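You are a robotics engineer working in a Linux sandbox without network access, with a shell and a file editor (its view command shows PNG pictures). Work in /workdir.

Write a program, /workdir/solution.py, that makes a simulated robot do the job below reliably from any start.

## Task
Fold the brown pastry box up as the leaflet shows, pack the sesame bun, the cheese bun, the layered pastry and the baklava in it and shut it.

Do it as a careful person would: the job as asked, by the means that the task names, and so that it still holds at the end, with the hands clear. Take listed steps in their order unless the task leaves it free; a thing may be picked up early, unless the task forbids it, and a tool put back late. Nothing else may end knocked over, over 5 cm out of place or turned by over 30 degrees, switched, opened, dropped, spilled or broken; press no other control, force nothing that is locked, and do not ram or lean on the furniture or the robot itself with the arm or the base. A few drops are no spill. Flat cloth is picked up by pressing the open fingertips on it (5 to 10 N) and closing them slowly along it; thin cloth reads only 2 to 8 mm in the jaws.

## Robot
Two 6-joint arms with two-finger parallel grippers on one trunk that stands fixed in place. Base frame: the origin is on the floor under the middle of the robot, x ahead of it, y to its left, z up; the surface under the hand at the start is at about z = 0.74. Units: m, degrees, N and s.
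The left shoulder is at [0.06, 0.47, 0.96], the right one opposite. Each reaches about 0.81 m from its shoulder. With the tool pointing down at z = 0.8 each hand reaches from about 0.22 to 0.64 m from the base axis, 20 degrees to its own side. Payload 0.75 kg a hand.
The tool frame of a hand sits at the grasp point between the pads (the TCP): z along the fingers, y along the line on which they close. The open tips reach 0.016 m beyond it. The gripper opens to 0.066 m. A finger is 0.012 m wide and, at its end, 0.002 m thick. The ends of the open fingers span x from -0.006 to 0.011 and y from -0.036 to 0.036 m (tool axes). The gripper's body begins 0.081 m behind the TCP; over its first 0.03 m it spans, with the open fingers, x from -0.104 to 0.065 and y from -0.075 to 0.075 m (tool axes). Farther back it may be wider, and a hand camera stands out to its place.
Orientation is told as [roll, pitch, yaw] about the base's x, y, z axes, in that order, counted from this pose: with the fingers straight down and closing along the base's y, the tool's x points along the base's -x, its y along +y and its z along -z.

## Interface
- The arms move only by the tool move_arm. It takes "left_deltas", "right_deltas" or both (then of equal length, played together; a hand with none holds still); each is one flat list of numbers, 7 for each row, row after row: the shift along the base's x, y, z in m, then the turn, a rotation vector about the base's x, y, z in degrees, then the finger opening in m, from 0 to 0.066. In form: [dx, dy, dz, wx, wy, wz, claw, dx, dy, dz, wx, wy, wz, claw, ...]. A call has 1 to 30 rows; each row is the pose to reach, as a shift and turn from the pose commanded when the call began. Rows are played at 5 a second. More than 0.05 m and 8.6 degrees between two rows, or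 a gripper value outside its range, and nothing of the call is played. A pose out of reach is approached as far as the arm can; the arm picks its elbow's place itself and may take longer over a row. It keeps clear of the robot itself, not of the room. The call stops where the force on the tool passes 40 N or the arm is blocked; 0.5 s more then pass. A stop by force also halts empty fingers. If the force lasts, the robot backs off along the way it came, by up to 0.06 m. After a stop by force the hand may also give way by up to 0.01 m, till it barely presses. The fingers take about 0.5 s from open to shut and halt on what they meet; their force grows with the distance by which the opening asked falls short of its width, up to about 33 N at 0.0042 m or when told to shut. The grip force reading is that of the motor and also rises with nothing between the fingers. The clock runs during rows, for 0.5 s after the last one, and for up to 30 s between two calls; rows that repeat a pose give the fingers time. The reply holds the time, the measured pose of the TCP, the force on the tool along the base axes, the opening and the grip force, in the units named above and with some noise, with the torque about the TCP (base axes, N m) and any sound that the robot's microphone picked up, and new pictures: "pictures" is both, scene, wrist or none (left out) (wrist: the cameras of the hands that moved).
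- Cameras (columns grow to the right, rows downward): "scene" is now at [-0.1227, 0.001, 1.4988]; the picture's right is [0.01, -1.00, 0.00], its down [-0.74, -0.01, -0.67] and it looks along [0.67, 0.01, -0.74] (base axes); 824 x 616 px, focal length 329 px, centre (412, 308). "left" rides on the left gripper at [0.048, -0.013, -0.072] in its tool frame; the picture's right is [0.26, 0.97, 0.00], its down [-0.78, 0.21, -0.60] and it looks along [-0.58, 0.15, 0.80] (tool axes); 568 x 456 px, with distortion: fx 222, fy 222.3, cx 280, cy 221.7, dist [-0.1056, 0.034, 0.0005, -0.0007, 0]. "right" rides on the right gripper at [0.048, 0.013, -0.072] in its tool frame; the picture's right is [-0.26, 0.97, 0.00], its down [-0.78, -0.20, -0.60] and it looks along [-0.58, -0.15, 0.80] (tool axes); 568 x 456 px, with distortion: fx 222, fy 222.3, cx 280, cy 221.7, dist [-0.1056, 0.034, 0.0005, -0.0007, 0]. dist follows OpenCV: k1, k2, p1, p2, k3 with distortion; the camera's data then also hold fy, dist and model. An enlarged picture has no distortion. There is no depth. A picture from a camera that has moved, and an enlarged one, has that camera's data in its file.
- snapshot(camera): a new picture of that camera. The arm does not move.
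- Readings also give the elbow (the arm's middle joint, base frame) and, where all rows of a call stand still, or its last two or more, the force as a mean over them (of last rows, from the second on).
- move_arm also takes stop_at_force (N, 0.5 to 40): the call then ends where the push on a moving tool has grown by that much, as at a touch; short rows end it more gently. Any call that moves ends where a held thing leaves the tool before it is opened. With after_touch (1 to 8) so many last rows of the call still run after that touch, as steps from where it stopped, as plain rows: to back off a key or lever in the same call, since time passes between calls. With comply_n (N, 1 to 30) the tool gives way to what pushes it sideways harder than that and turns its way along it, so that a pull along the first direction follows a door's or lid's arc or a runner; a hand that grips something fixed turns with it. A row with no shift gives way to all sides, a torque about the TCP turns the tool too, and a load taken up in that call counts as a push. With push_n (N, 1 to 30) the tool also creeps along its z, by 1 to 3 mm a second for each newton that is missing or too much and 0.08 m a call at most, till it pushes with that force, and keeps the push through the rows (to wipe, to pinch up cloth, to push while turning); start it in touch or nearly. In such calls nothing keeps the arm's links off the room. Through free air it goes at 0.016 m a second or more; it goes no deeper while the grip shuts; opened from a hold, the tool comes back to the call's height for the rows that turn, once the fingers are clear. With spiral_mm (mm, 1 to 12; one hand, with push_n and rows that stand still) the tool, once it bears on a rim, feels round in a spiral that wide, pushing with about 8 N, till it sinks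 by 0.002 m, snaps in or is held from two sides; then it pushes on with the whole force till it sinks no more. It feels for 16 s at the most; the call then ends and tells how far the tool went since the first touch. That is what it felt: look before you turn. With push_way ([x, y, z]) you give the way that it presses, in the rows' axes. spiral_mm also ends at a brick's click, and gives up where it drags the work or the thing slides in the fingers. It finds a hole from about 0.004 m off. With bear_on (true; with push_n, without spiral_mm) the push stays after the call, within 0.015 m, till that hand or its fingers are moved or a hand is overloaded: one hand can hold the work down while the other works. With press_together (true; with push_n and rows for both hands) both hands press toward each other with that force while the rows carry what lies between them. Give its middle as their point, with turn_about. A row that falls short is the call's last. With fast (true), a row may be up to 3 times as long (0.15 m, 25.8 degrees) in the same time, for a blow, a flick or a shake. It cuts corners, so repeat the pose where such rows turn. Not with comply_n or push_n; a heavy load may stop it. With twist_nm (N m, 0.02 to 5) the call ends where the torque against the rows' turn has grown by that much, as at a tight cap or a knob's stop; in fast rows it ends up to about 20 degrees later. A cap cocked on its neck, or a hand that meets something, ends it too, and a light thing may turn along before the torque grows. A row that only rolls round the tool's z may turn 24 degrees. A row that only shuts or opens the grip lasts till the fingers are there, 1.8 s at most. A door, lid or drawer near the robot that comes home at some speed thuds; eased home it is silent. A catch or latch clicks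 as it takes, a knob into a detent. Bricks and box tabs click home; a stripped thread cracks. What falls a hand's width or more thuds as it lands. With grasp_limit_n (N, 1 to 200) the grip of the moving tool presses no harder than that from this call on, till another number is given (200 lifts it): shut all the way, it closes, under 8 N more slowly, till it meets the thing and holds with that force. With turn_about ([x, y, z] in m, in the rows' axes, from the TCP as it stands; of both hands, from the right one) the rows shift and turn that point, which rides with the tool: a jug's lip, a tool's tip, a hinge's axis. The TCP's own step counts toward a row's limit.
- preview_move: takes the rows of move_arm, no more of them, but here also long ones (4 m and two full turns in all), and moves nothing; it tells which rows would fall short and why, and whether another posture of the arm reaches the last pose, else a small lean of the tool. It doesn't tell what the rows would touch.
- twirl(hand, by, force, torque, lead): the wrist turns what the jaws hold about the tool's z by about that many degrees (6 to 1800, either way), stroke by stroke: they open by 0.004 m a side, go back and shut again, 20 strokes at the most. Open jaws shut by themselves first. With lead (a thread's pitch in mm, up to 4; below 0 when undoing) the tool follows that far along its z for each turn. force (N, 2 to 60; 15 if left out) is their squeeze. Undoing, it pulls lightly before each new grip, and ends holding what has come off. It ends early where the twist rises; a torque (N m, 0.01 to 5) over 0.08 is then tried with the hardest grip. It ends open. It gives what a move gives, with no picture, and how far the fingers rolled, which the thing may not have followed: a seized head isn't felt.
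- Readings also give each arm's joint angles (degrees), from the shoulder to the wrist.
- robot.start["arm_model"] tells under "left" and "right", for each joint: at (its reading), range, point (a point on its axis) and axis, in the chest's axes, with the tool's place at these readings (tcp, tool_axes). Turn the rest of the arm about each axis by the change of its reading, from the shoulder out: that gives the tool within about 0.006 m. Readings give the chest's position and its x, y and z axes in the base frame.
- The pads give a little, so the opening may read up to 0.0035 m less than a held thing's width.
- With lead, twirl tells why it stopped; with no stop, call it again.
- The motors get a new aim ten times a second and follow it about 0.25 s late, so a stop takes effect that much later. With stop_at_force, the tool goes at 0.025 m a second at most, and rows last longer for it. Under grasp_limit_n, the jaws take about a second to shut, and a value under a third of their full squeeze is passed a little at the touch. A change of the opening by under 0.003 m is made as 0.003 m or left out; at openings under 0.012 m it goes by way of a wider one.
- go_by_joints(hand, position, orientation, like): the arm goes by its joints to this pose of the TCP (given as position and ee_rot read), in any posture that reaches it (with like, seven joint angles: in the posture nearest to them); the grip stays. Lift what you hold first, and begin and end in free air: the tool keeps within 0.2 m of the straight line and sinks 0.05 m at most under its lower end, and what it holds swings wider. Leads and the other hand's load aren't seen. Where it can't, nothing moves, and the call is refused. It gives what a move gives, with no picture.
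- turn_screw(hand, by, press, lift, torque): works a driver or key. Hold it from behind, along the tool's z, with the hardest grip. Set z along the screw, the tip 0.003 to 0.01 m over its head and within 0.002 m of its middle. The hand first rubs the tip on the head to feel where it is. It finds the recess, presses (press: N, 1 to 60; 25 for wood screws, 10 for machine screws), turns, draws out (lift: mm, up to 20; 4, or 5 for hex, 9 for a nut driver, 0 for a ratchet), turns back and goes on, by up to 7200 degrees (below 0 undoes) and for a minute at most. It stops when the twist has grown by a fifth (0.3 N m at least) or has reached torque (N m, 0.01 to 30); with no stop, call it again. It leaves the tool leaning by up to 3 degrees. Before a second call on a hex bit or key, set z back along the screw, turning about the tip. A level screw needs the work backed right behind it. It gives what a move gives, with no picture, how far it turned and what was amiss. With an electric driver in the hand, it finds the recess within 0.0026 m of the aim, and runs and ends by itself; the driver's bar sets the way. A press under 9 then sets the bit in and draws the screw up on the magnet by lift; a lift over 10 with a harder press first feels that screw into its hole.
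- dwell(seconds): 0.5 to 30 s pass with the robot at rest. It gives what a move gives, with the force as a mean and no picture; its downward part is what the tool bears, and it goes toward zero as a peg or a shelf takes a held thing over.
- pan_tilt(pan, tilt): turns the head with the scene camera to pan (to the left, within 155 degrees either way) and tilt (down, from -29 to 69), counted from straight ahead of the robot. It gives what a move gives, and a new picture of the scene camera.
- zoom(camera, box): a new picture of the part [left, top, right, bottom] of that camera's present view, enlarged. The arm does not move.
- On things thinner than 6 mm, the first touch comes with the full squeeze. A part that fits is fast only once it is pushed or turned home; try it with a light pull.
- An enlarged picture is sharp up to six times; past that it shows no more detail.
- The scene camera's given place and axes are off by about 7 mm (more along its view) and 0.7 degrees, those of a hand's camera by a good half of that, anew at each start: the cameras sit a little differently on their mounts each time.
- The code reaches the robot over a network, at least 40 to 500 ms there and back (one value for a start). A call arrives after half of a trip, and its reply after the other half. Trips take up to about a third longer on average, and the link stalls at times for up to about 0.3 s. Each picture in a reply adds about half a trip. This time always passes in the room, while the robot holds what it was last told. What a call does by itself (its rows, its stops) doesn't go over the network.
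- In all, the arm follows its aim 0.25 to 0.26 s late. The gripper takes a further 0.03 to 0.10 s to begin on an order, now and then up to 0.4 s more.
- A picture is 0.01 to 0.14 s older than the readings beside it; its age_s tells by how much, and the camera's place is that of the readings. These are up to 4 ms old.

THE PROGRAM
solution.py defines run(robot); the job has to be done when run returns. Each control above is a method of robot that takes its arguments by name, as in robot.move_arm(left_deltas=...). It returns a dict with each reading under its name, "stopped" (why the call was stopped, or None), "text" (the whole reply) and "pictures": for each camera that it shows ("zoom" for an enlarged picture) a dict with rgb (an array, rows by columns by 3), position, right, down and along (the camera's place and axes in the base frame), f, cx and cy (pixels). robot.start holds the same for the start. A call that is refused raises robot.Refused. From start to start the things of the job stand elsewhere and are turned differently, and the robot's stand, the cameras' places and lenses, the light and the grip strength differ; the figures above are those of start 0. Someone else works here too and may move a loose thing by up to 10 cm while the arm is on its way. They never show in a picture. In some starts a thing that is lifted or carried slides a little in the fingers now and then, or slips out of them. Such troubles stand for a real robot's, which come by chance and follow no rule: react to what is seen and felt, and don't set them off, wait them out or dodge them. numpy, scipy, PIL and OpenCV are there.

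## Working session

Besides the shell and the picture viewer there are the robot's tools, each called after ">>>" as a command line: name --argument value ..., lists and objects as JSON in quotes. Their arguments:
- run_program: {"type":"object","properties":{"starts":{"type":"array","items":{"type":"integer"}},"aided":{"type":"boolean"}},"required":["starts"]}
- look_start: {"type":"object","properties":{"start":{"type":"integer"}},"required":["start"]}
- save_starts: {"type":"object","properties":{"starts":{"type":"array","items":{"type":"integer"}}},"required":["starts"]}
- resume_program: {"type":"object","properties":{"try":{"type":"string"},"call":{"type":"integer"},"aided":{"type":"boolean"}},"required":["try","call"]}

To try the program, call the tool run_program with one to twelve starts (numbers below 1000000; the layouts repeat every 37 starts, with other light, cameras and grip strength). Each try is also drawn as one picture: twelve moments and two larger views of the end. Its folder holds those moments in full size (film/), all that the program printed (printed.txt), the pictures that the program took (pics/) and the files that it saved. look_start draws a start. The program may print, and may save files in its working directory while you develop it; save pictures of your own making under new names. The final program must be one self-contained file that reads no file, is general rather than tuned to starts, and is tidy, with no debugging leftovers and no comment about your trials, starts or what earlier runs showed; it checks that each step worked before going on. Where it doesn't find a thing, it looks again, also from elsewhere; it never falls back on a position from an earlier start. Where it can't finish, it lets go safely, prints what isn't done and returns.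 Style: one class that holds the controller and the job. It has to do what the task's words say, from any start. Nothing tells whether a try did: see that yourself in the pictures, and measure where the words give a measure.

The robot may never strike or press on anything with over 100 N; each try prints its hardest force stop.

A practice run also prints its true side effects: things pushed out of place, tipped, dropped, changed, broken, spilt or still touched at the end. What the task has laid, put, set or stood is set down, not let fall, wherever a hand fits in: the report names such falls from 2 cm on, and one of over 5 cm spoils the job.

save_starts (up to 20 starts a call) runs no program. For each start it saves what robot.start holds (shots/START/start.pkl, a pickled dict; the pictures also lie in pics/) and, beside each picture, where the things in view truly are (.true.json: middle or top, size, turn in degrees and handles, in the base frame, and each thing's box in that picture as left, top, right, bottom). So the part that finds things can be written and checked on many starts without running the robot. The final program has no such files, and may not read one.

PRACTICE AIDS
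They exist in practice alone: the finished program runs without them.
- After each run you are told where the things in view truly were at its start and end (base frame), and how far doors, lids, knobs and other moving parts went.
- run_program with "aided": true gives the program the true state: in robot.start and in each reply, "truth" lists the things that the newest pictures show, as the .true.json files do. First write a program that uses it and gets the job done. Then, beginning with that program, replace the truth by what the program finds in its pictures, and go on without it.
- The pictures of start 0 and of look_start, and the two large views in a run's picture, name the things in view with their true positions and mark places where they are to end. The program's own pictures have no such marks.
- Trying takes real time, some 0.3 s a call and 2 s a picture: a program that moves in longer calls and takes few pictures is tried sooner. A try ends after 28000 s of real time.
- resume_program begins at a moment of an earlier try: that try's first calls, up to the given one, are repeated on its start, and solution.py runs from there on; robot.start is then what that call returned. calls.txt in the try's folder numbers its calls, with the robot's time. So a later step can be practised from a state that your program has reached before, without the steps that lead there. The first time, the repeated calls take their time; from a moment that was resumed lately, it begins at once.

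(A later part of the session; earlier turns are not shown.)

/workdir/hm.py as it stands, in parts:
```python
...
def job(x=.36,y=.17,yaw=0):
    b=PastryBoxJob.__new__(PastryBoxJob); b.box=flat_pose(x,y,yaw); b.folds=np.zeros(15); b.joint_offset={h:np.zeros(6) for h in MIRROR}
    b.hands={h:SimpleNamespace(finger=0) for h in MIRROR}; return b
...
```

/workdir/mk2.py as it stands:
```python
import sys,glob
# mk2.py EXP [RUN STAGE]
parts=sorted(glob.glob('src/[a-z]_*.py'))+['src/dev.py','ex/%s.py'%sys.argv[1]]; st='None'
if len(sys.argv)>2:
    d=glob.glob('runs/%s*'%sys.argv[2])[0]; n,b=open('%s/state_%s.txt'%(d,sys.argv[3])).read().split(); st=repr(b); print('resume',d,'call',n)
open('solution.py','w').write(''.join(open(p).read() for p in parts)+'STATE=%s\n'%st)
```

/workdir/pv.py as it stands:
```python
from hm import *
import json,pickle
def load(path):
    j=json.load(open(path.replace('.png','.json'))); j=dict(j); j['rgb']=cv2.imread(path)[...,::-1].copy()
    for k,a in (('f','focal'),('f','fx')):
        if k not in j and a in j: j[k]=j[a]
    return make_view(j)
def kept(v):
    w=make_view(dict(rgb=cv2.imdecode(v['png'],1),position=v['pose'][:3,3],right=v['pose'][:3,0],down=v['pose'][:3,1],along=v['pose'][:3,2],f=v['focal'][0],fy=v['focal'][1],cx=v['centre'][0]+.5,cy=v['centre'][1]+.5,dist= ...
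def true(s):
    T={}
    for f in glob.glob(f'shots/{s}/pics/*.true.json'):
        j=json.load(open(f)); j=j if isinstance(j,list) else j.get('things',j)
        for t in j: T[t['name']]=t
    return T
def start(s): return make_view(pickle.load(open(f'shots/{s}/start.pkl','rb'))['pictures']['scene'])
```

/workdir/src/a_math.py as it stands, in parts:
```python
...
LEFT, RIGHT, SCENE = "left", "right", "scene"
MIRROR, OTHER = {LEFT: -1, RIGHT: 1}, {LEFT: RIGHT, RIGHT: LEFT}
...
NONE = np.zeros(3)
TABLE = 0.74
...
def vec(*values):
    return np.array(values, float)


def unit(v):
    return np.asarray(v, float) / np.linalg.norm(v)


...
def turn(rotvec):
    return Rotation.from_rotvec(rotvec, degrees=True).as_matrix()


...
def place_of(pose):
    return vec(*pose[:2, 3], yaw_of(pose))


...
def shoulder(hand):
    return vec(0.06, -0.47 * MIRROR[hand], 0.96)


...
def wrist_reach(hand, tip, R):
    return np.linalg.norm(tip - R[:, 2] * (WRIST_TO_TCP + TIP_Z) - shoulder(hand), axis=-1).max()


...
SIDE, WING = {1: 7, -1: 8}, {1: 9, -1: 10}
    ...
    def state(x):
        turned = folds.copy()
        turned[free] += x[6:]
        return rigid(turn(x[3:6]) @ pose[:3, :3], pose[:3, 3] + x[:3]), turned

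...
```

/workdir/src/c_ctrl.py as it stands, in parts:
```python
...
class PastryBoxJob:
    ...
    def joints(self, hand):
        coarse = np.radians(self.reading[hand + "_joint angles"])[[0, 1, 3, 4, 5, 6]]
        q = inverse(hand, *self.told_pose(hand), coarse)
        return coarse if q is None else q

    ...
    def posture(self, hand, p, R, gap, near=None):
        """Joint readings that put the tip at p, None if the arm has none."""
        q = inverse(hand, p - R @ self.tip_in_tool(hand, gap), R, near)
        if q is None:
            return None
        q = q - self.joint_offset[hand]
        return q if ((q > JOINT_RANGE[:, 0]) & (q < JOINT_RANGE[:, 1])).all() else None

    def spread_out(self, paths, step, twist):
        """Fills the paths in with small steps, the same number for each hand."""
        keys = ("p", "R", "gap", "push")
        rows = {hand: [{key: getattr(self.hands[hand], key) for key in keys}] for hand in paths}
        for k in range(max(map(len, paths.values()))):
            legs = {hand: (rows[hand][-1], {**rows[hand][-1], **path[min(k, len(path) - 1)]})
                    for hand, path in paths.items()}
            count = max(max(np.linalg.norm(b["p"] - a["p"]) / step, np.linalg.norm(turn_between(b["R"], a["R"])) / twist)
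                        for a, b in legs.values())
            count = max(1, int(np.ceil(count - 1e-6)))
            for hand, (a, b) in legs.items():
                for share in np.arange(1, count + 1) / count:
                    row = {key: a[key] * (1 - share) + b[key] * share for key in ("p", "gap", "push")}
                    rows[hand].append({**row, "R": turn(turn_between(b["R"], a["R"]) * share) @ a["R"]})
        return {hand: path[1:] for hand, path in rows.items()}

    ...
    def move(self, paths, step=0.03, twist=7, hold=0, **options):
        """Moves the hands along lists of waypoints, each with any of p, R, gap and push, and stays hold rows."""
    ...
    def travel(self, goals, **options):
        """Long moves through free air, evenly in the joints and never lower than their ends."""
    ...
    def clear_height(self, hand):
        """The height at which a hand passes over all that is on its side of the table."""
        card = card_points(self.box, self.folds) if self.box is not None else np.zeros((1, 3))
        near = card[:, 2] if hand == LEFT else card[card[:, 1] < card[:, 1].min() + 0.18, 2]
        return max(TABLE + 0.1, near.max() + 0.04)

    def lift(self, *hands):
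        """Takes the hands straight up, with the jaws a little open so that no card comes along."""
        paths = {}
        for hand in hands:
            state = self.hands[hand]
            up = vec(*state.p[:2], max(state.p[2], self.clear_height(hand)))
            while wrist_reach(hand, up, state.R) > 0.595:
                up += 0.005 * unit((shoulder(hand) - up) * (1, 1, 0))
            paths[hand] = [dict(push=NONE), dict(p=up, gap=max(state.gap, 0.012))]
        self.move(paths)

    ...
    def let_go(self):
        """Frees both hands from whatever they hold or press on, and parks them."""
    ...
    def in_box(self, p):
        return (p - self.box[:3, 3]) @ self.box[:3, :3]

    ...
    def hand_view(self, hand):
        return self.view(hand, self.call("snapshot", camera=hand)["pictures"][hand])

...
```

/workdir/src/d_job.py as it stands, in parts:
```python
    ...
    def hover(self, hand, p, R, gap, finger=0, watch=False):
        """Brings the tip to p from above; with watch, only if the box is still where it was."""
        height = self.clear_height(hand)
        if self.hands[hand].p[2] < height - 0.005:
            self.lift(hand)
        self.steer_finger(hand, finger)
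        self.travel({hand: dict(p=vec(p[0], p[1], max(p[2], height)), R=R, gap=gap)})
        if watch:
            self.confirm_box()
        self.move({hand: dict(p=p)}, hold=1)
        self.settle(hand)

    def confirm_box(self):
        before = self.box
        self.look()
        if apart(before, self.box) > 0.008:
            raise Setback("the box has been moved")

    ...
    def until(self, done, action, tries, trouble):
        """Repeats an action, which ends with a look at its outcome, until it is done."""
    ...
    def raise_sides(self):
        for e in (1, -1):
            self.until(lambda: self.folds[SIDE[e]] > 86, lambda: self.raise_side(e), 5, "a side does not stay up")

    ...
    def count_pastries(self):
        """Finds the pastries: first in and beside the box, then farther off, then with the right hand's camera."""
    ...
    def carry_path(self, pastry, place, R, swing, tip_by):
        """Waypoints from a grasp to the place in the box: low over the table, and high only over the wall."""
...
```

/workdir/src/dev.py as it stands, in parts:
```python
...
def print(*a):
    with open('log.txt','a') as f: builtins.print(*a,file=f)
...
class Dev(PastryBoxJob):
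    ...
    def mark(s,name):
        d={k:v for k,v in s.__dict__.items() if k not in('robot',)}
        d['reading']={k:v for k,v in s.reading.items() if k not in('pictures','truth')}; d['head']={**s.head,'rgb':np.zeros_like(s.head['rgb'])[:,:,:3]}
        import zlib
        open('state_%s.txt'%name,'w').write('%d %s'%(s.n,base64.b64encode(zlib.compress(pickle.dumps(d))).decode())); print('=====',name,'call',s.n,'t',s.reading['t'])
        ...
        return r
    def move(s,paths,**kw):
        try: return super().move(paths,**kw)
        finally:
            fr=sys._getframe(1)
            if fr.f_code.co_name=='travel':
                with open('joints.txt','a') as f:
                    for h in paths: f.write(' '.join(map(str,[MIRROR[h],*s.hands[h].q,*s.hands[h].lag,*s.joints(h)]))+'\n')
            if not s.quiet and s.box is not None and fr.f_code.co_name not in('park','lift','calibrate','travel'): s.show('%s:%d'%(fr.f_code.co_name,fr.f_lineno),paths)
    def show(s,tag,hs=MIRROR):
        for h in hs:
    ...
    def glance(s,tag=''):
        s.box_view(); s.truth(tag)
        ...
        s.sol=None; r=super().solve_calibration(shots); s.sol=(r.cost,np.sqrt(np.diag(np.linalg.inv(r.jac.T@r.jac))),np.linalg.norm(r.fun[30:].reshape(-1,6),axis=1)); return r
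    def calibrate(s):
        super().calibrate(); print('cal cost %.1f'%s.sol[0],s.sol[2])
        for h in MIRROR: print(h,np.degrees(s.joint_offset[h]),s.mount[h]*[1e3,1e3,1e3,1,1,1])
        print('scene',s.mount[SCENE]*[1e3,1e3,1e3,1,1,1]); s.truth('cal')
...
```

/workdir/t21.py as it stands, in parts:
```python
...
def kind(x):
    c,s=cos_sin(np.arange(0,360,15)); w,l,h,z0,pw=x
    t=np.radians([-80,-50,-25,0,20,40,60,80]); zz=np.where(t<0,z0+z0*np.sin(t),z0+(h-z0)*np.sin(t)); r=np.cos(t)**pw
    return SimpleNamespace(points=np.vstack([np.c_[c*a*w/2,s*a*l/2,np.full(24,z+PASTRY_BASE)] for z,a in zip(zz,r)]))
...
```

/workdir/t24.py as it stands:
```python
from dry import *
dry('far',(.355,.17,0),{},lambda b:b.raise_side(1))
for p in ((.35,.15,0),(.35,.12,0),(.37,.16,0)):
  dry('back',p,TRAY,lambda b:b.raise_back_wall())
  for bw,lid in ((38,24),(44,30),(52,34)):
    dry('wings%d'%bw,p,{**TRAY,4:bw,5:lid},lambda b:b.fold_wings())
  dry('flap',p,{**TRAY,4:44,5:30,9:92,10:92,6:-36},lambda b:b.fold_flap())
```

```bash
cd /workdir && python3 - <<'E'
p='src/c_ctrl.py'; s=open(p).read()
s=s.replace('''            up = vec(*state.p[:2], max(state.p[2], self.clear_height(hand)))
            while wrist_reach(hand, up, state.R) > 0.595:
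                up += 0.005 * unit((shoulder(hand) - up) * (1, 1, 0))
            paths[hand] = [dict(push=NONE), dict(p=up, gap=max(state.gap, 0.012))]
''','''            up, gap = vec(*state.p[:2], max(state.p[2], self.clear_height(hand))), max(state.gap, 0.012)
            paths[hand] = [dict(push=NONE), dict(p=up, R=self.eased(hand, up, state.R, gap), gap=gap)]
''')
s=s.replace('''    def spread_out(self, paths''','''    def eased(self, hand, p, R, gap):
        """The orientation, leaned toward the shoulder if the arm cannot reach p otherwise."""
        axis = unit(np.cross(R[:, 2], p - shoulder(hand)))
        for angle in range(0, 40, 2):
            tried = turn(axis * angle) @ R
            if wrist_reach(hand, p, tried) < 0.595 and self.posture(hand, p, tried, gap) is not None:
                return tried
        return R

    def spread_out(self, paths''')
open(p,'w').write(s)
p='src/d_job.py'; s=open(p).read()
s=s.replace('''        self.travel({hand: dict(p=vec(p[0], p[1], max(p[2], height)), R=R, gap=gap)})
        if watch:
            self.confirm_box()
        self.move({hand: dict(p=p)}, hold=1)
''','''        above = vec(p[0], p[1], max(p[2], height))
        self.travel({hand: dict(p=above, R=self.eased(hand, above, R, gap), gap=gap)})
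        if watch:
            self.confirm_box()
        self.move({hand: dict(p=p, R=self.eased(hand, p, R, gap))}, hold=1)
''')
s=s.replace('''        for e in (1, -1):
            self.until(lambda: self.folds[WING[e]] > 87''','''        for e in (-1, 1):
            self.until(lambda: self.folds[WING[e]] > 87''')
open(p,'w').write(s)
p='src/dev.py'; s=open(p).read()
s=s.replace("    def move(s,paths,**kw):","    def hand_view(s,h):\n        return super().hand_view(h)\n    def move(s,paths,**kw):") if 0 else s
s=s.replace("""            if fr.f_code.co_name=='travel':
                with open('joints.txt','a') as f:
                    for h in paths: f.write(' '.join(map(str,[MIRROR[h],*s.hands[h].q,*s.hands[h].lag,*s.joints(h)]))+'\\n')
""","")
s=s.replace("""    def calibrate(s):
        super().calibrate()""","""    def count_pastries(s):
        f=super().count_pastries()
        print('  pastries',[(p.kind.name[:3],'%.2f'%p.match,'r%.2f'%p.redness,s.near(p)) for p in f]); return f
    def look_down_on(s,*a):
        p=super().look_down_on(*a); print('  down',p.kind.name,'%.2f'%p.match,s.near(p)); return p
    def near(s,p):
        c=[(np.linalg.norm(p.xy-t['centre'][:2]),k,t) for k,t in s.T.items() if k in('sesame bun','cheese bun','layered pastry','baklava')]
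        if not c: return np.round(s.in_box(vec(*p.xy,TABLE))[:2]*1000)
        _,k,t=min(c,key=lambda x:x[0]); return '%s %s dyaw %.0f B%s'%(k[:3],(p.xy-t['centre'][:2])*1000,(p.yaw-t['yaw']+90)%180-90,s.in_box(np.array(t['centre']))*1000)
    def plan_carry(s,*a):
        r=super().plan_carry(*a); print('  carry',a[0].kind.name,a[1]*1000,'swing %.0f tip %d'%r[1:],'tool',r[0][:,2]*100); return r
    def bring_to(s,goal,*a):
        print('  bring_to',goal*(1000,1000,1),'from',place_of(s.box)*(1000,1000,1)); super().bring_to(goal,*a)
    def calibrate(s):
        super().calibrate()""")
open(p,'w').write(s)
E
cat > ex/full.py <<'E'
def experiment(b):
    steps=b.steps()
    for i in range(getattr(b,'k',0),len(steps)):
        b.k=i; b.mark('s%d'%i)
        try: steps[i][1]()
        except Setback as e:
            print('FAILED',steps[i][0],e); b.let_go(); b.glance('end'); return
    b.k=len(steps); b.mark('end'); b.glance('end'); print('DONE t',b.reading['t'])
E
python3 t24.py 2>&1 | grep -v " r reach.*hands 300" | cut -c1-160 | uniq; python3 mk2.py full; python3 -c "import solution"
```

```text
far 0.355 0.170 l reach 0.377..0.539(travel:786) hands 13(raise_side:1192) plat 152 J2 -21 J3 114 J4 0..5 J5 55..86 J6 32..123
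far 0.355 0.170 r reach 0.377..0.562(lift:801) hands 24(pry:1156) plat 92 J2 -21 J3 114 J4 0..26 J5 37..86 J6 -56..48
back 0.350 0.150 l reach 0.308..0.518(raise_lid:1362) hands 14(raise_lid:1359) plat 108 J2 -21 J3 130 J4 0..85 J5 37..86 J6 -47..54
back 0.350 0.150 r reach 0.377..0.517(travel:786) hands 9(raise_lid:1360) plat 103 J2 -21 J3 114 J4 0..33 J5 37..86 J6 -56..130
wings38 0.350 0.150 l reach 0.157..0.544(travel:786) hands 140(fold_wing:1386) plat 76 J2 -55 J3 161 J4 -71..34 J5 11..107 J6 -185..32
wings44 0.350 0.150 l reach 0.203..0.584(travel:786) hands 92(fold_wing:1386) plat 91 J2 -46 J3 152 J4 -60..19 J5 31..124 J6 -132..32
wings52 0.350 0.150 l reach 0.259..0.595(travel:786) hands 40(fold_wing:1389) plat 103 J2 -32 J3 140 J4 -57..12 J5 47..125 J6 -114..32
flap 0.350 0.150 l reach 0.326..0.464(lift:801) hands 88(bend_flap:1408) plat 105 J2 -21 J3 126 J4 -50..53 J5 69..111 J6 -32..67
back 0.350 0.120 l reach 0.307..0.542(raise_lid:1362) hands 14(raise_lid:1359) plat 108 J2 -21 J3 130 J4 0..88 J5 37..86 J6 -45..56
back 0.350 0.120 r reach 0.377..0.493(travel:786) hands 9(raise_lid:1360) plat 103 J2 -21 J3 114 J4 0..35 J5 35..86 J6 -56..125
wings38 0.350 0.120 l reach 0.165..0.557(travel:786) hands 140(fold_wing:1386) plat 76 J2 -53 J3 159 J4 -72..29 J5 16..110 J6 -166..32
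wings44 0.350 0.120 l reach 0.219..0.591(travel:786) hands 92(fold_wing:1386) plat 91 J2 -41 J3 148 J4 -60..20 J5 34..123 J6 -123..32
wings52 0.350 0.120 l reach 0.280..0.596(travel:786) hands 40(fold_wing:1389) plat 103 J2 -26 J3 136 J4 -56..14 J5 50..124 J6 -110..32
flap 0.350 0.120 l reach 0.323..0.485(lift:801) hands 88(bend_flap:1408) plat 105 J2 -21 J3 126 J4 -49..55 J5 66..115 J6 -29..65
back 0.370 0.160 l reach 0.325..0.522(raise_lid:1362) hands 14(raise_lid:1359) plat 127 J2 -21 J3 126 J4 0..82 J5 40..86 J6 -46..51
back 0.370 0.160 r reach 0.377..0.536(travel:786) hands 9(raise_lid:1360) plat 121 J2 -21 J3 114 J4 0..32 J5 40..86 J6 -56..131
wings38 0.370 0.160 l reach 0.169..0.559(travel:786) hands 140(fold_wing:1386) plat 89 J2 -52 J3 158 J4 -67..39 J5 8..110 J6 -126..319
wings44 0.370 0.160 l reach 0.210..0.589(travel:786) hands 92(fold_wing:1386) plat 104 J2 -44 J3 150 J4 -60..20 J5 28..123 J6 -142..32
wings52 0.370 0.160 l reach 0.261..0.596(travel:786) hands 40(fold_wing:1389) plat 110 J2 -31 J3 140 J4 -58..11 J5 44..123 J6 -121..32
flap 0.370 0.160 l reach 0.345..0.470(lift:801) hands 88(bend_flap:1408) plat 125 J2 -21 J3 121 J4 -54..52 J5 70..111 J6 -32..65
```

```bash
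cd /workdir && cat > t27.py <<'E'
from pv import *
import time
b=job(.35,.10); b.hands[RIGHT].finger=0
for s in range(20):
    T=true(s); out=[]; t0=time.time()
    for (kind,place),name in zip(PLACES_IN_BOX,('sesame bun','cheese bun','layered pastry','baklava')):
        if name not in T: out.append(name[:3]+' ?'); continue
        p=SimpleNamespace(kind=kind,xy=np.array(T[name]['centre'][:2]),yaw=T[name]['yaw'])
        try:
            R,sw,tip=b.plan_carry(p,place); g=b.carry_path(p,place,R,sw,tip)[0]['R']
            out.append('%s(%.2f %.2f) sw%4.0f tip%3d lean %2.0f/%2.0f'%(name[:3],*p.xy,sw,tip,np.degrees(np.arccos(-g[2,2])),np.degrees(np.arccos(-R[2,2]))))
        except Setback as e: out.append('%s(%.2f %.2f) FAIL'%(name[:3],*p.xy))
    print(s,' | '.join(out),'%.1fs'%(time.time()-t0))
E
python3 t27.py
```

```text
0 ses(0.60 -0.23) sw  80 tip 28 lean 18/28 | che(0.51 -0.13) sw-100 tip  0 lean  4/ 4 | lay(0.62 -0.15) sw-100 tip  0 lean 24/24 | bak(0.50 -0.21) sw-100 tip  0 lean 11/11 0.6s
1 ses(0.42 -0.24) sw  27 tip  0 lean 28/28 | che(0.40 -0.37) sw  27 tip  0 lean  4/ 4 | lay(0.35 -0.27) sw  27 tip  0 lean 21/21 | bak(0.47 -0.33) sw  27 tip  0 lean 11/11 0.6s
2 ses(0.33 -0.27) sw  34 tip  0 lean 28/28 | che(0.34 -0.14) sw  34 tip  0 lean  4/ 4 | lay(0.40 -0.22) sw  34 tip  0 lean 21/21 | bak(0.27 -0.18) sw  34 tip  0 lean 12/12 0.6s
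3 ses(0.32 -0.26) sw  22 tip  0 lean 28/28 | che(0.28 -0.39) sw  22 tip  0 lean  4/ 4 | lay(0.24 -0.29) sw  22 tip  0 lean 24/24 | bak(0.35 -0.36) sw  22 tip  0 lean 11/11 0.7s
4 ses(0.36 -0.14) sw  89 tip  0 lean 28/28 | che(0.46 -0.22) sw -91 tip  0 lean  4/ 4 | lay(0.36 -0.22) sw  89 tip  0 lean 21/21 | bak(0.46 -0.14) sw -91 tip  0 lean 11/11 0.6s
5 ses(0.46 -0.23) sw  31 tip  0 lean 28/28 | che(0.44 -0.37) sw  31 tip  0 lean  4/ 4 | lay(0.39 -0.28) sw  31 tip  0 lean 21/21 | bak(0.51 -0.32) sw  31 tip  0 lean 11/11 0.6s
6 ses(0.44 -0.08) sw  29 tip  0 lean 28/28 | che(0.42 -0.21) sw  29 tip  0 lean  4/ 4 | lay(0.37 -0.12) sw  29 tip  0 lean 21/21 | bak(0.49 -0.17) sw  29 tip  0 lean 11/11 0.6s
7 ses(0.56 -0.14) sw -43 tip  0 lean 28/28 | che(0.42 -0.16) sw -43 tip  0 lean  4/ 4 | lay(0.50 -0.08) sw -43 tip  0 lean 24/24 | bak(0.48 -0.21) sw -43 tip  0 lean 11/11 0.6s
8 ses(0.42 -0.33) sw 119 tip  0 lean 28/28 | che(0.29 -0.31) sw -61 tip  0 lean  4/ 4 | lay(0.38 -0.26) sw 119 tip  0 lean 21/21 | bak(0.33 -0.38) sw -61 tip  0 lean 11/11 0.7s
9 ses(0.53 -0.13) sw -34 tip  0 lean 28/28 | che(0.40 -0.17) sw -34 tip  0 lean  4/ 4 | lay(0.46 -0.09) sw -34 tip  0 lean 24/24 | bak(0.47 -0.22) sw -34 tip  0 lean 11/11 0.6s
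10 ses(0.43 -0.24) sw -34 tip  0 lean 28/28 | che(0.30 -0.28) sw -34 tip  0 lean  4/ 4 | lay(0.36 -0.19) sw 146 tip  0 lean 21/21 | bak(0.37 -0.33) sw -34 tip  0 lean 11/11 0.6s
11 ses(0.30 -0.23) sw  -9 tip  0 lean 28/28 | che(0.40 -0.14) sw  -9 tip  0 lean  4/ 4 | lay(0.38 -0.24) sw  -9 tip  0 lean 21/21 | bak(0.31 -0.13) sw  -9 tip  0 lean 11/11 0.6s
12 ses(0.45 -0.37) sw   3 tip  0 lean 28/28 | che(0.53 -0.26) sw   3 tip  0 lean  4/ 4 | lay(0.54 -0.37) sw   3 tip  0 lean 21/21 | bak(0.45 -0.27) sw   3 tip  0 lean 11/11 0.6s
13 ses(0.48 -0.17) sw -14 tip  0 lean 28/28 | che(0.59 -0.09) sw -14 tip  0 lean 24/24 | lay(0.56 -0.19) sw -14 tip  0 lean 21/21 | bak(0.51 -0.07) sw -14 tip  0 lean 11/11 0.7s
14 ses(0.34 -0.30) sw  15 tip  0 lean 28/28 | che(0.39 -0.17) sw  15 tip  0 lean  4/ 4 | lay(0.42 -0.27) sw  15 tip  0 lean 21/21 | bak(0.31 -0.20) sw  15 tip  0 lean 11/11 0.6s
15 ses(0.51 -0.32) sw -29 tip  0 lean 28/28 | che(0.63 -0.26) sw -29 tip  0 lean  8/ 8 | lay(0.58 -0.35) sw -29 tip  0 lean 21/21 | bak(0.56 -0.23) sw -29 tip  0 lean 11/11 0.6s
16 ses(0.35 -0.29) sw  66 tip  0 lean 28/28 | che(0.41 -0.41) sw-114 tip  0 lean  4/ 4 | lay(0.32 -0.36) sw  66 tip  0 lean 21/21 | bak(0.45 -0.33) sw-114 tip  0 lean 11/11 0.6s
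17 ses(0.37 -0.24) sw  58 tip  0 lean 28/28 | che(0.41 -0.36) sw-122 tip  0 lean  4/ 4 | lay(0.33 -0.31) sw  58 tip  0 lean 21/21 | bak(0.46 -0.29) sw  58 tip  0 lean 11/11 0.6s
18 ses(0.44 -0.15) sw  63 tip  0 lean 28/28 | che(0.50 -0.27) sw-117 tip  0 lean  4/ 4 | lay(0.41 -0.22) sw  63 tip  0 lean 21/21 | bak(0.54 -0.20) sw  63 tip  0 lean 11/11 0.6s
19 ses(0.54 -0.25) sw -45 tip  0 lean 28/28 | che(0.41 -0.27) sw -45 tip  0 lean  4/ 4 | lay(0.48 -0.19) sw -45 tip  0 lean 24/24 | bak(0.47 -0.33) sw -45 tip  0 lean 11/11 0.7s
```

>>> run_program --starts '[7,1]' --aided true

```text
start 7: the program ran to its end; ended at 713 s after 323 calls; force stops 0; side effects: none; picture: runs/071_start7/film.png
truly, at the start (base frame, m): brown pastry box middle [0.502, 0.209, 0.741], turned 5.0 degrees; sesame bun middle [0.556, -0.139, 0.759], turned 137.0 degrees; brown pastry box inside top [0.502, 0.211, 0.743], turned 5.0 degrees; cheese bun middle [0.425, -0.159, 0.759], turned 137.0 degrees; layered pastry middle [0.496, -0.083, 0.757], turned 137.0 degrees; baklava middle [0.484, -0.215, 0.756], turned 137.0 degrees; brown pastry box left front ear middle [0.401, 0.082, 0.741], turned to -0.0 degrees (shut 90.0, open 0.0); brown pastry box left side middle [0.39, 0.199, 0.741], turned to 0.0 degrees (shut 90.0, open 0.0); brown pastry box front wall middle [0.514, 0.092, 0.741], turned to -0.0 degrees (shut 90.0, open 0.0); brown pastry box wall top middle [0.517, 0.062, 0.741], turned to -0.0 degrees (shut 90.0, open 0.0); brown pastry box inner wall middle [0.519, 0.033, 0.741], turned to -0.0 degrees (shut 90.0, open 0.0); brown pastry box left back ear middle [0.379, 0.316, 0.741], turned to 0.0 degrees (shut 90.0, open 0.0); pastry pan middle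 [0.49, -0.149, 0.744], turned 137.0 degrees; brown pastry box back wall middle [0.491, 0.327, 0.741], turned to -0.0 degrees (shut 90.0, open 0.0); brown pastry box right front ear middle [0.626, 0.103, 0.741], turned to -0.0 degrees (shut 90.0, open 0.0); brown pastry box right side middle [0.615, 0.22, 0.741], turned to 0.0 degrees (shut 90.0, open 0.0)
truly, at the end (base frame, m): brown pastry box middle [0.342, 0.114, 0.742], turned -2.0 degrees; sesame bun middle [0.557, -0.142, 0.759], turned 136.0 degrees; brown pastry box inside top [0.342, 0.116, 0.743], turned -2.0 degrees; cheese bun middle [0.426, -0.16, 0.759], turned 136.0 degrees; layered pastry middle [0.498, -0.085, 0.757], turned 136.0 degrees; baklava middle [0.485, -0.217, 0.756], turned 136.0 degrees; brown pastry box lid flap middle [0.353, 0.454, 0.742], turned to 0.0 degrees (shut 90.0, open 0.0); brown pastry box left lid wing middle [0.247, 0.352, 0.742], turned to 0.0 degrees (shut 90.0, open 0.0); brown pastry box lid middle [0.349, 0.346, 0.741], turned to 0.0 degrees (shut 90.0, open 0.0); brown pastry box right lid wing middle [0.452, 0.346, 0.742], turned to 0.0 degrees (shut 90.0, open 0.0); brown pastry box left back ear middle [0.287, 0.214, 0.767], turned to 70.6 degrees (shut 90.0, open 0.0); brown pastry box back wall middle [0.346, 0.233, 0.742], turned to -0.0 degrees (shut 90.0, open 0.0); brown pastry box right back ear middle [0.404, 0.211, 0.768], turned to 69.3 degrees (shut 90.0, open 0.0)
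truly, parts that move: brown pastry box left front ear turns from 90 (shut) to 0 (open) degrees: -0 at the start, -78.9 to 153.5 on the way, 88.6 at the end; brown pastry box left side turns from 90 (shut) to 0 (open) degrees: 0 at the start, 0 to 161.4 on the way, 91.9 at the end; brown pastry box front wall turns from 90 (shut) to 0 (open) degrees: -0 at the start, -2.8 to 90.5 on the way, 52.2 at the end; brown pastry box wall top turns from 90 (shut) to 0 (open) degrees: -0 at the start, -0.4 to 97.6 on the way, 56.5 at the end; brown pastry box inner wall turns from 90 (shut) to 0 (open) degrees: -0 at the start, -0.3 to 58.9 on the way, 30.7 at the end; brown pastry box left back ear turns from 90 (shut) to 0 (open) degrees: 0 at the start, -78.9 to 156.4 on the way, 70.6 at the end; brown pastry box back wall turns from 90 (shut) to 0 (open) degrees: -0 at the start, -0.7 to 0.7 on the way, -0 at the end; brown pastry box right front ear turns from 90 (shut) to 0 (open) degrees: -0 at the start, -78.9 to 153.3 on the way, 87.2 at the end

start 1: the program ran to its end; ended at 227 s after 171 calls; force stops 0; side effects: none; picture: runs/071_start1/film.png
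truly, at the start (base frame, m): brown pastry box middle [0.452, 0.129, 0.741], turned -12.0 degrees; sesame bun middle [0.425, -0.237, 0.759], turned -153.0 degrees; brown pastry box inside top [0.452, 0.131, 0.743], turned -12.0 degrees; cheese bun middle [0.399, -0.367, 0.759], turned -153.0 degrees; layered pastry middle [0.352, -0.274, 0.757], turned -153.0 degrees; baklava middle [0.472, -0.33, 0.756], turned -153.0 degrees; brown pastry box left front ear middle [0.317, 0.038, 0.741], turned to -0.0 degrees (shut 90.0, open 0.0); brown pastry box front wall middle [0.427, 0.013, 0.741], turned to -0.0 degrees (shut 90.0, open 0.0); brown pastry box wall top middle [0.421, -0.016, 0.741], turned to -0.0 degrees (shut 90.0, open 0.0); brown pastry box inner wall middle [0.415, -0.045, 0.741], turned to -0.0 degrees (shut 90.0, open 0.0); brown pastry box left side middle [0.341, 0.153, 0.741], turned to 0.0 degrees (shut 90.0, open 0.0); pastry pan middle [0.412, -0.302, 0.744], turned -153.0 degrees; brown pastry box right front ear middle [0.538, -0.01, 0.741], turned to -0.0 degrees (shut 90.0, open 0.0); brown pastry box right side middle [0.562, 0.105, 0.741], turned to 0.0 degrees (shut 90.0, open 0.0); brown pastry box left back ear middle [0.366, 0.268, 0.741], turned to 0.0 degrees (shut 90.0, open 0.0); brown pastry box back wall middle [0.477, 0.245, 0.741], turned to -0.0 degrees (shut 90.0, open 0.0)
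truly, at the end (base frame, m): brown pastry box middle [0.354, 0.172, 0.742], turned -12.0 degrees; sesame bun middle [0.425, -0.237, 0.759], turned -153.0 degrees; brown pastry box inside top [0.354, 0.174, 0.743], turned -12.0 degrees; cheese bun middle [0.399, -0.367, 0.759], turned -153.0 degrees; layered pastry middle [0.352, -0.274, 0.757], turned -153.0 degrees; baklava middle [0.472, -0.33, 0.756], turned -153.0 degrees; brown pastry box left lid wing middle [0.301, 0.423, 0.742], turned to 0.0 degrees (shut 90.0, open 0.0); brown pastry box lid flap middle [0.423, 0.505, 0.742], turned to 0.0 degrees (shut 90.0, open 0.0); brown pastry box lid middle [0.401, 0.399, 0.742], turned to -0.0 degrees (shut 90.0, open 0.0); brown pastry box left back ear middle [0.267, 0.311, 0.742], turned to 0.0 degrees (shut 90.0, open 0.0); pastry pan middle [0.412, -0.302, 0.744], turned -153.0 degrees; brown pastry box right lid wing middle [0.502, 0.381, 0.742], turned to 0.0 degrees (shut 90.0, open 0.0); brown pastry box back wall middle [0.378, 0.288, 0.742], turned to 0.0 degrees (shut 90.0, open 0.0); brown pastry box right back ear middle [0.488, 0.265, 0.742], turned to 0.0 degrees (shut 90.0, open 0.0); brown pastry box left side middle [0.243, 0.195, 0.742], turned to 0.0 degrees (shut 90.0, open 0.0)
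truly, parts that move: brown pastry box left front ear turns from 90 (shut) to 0 (open) degrees: -0 at the start, -0 to 0.1 on the way, 0.1 at the end; brown pastry box front wall turns from 90 (shut) to 0 (open) degrees: -0 at the start, -0 to -0 on the way, 0 at the end; brown pastry box wall top turns from 90 (shut) to 0 (open) degrees: -0 at the start, -0 to -0 on the way, -0 at the end; brown pastry box inner wall turns from 90 (shut) to 0 (open) degrees: -0 at the start, -0 to -0 on the way, -0 at the end; brown pastry box left side turns from 90 (shut) to 0 (open) degrees: 0 at the start, 0 to 0 on the way, 0 at the end; brown pastry box right front ear turns from 90 (shut) to 0 (open) degrees: -0 at the start, -0 to -0 on the way, 0 at the end; brown pastry box right side turns from 90 (shut) to 0 (open) degrees: 0 at the start, 0 to 0 on the way, 0 at the end; brown pastry box left back ear turns from 90 (shut) to 0 (open) degrees: 0 at the start, 0 to 0 on the way, 0 at the end
```

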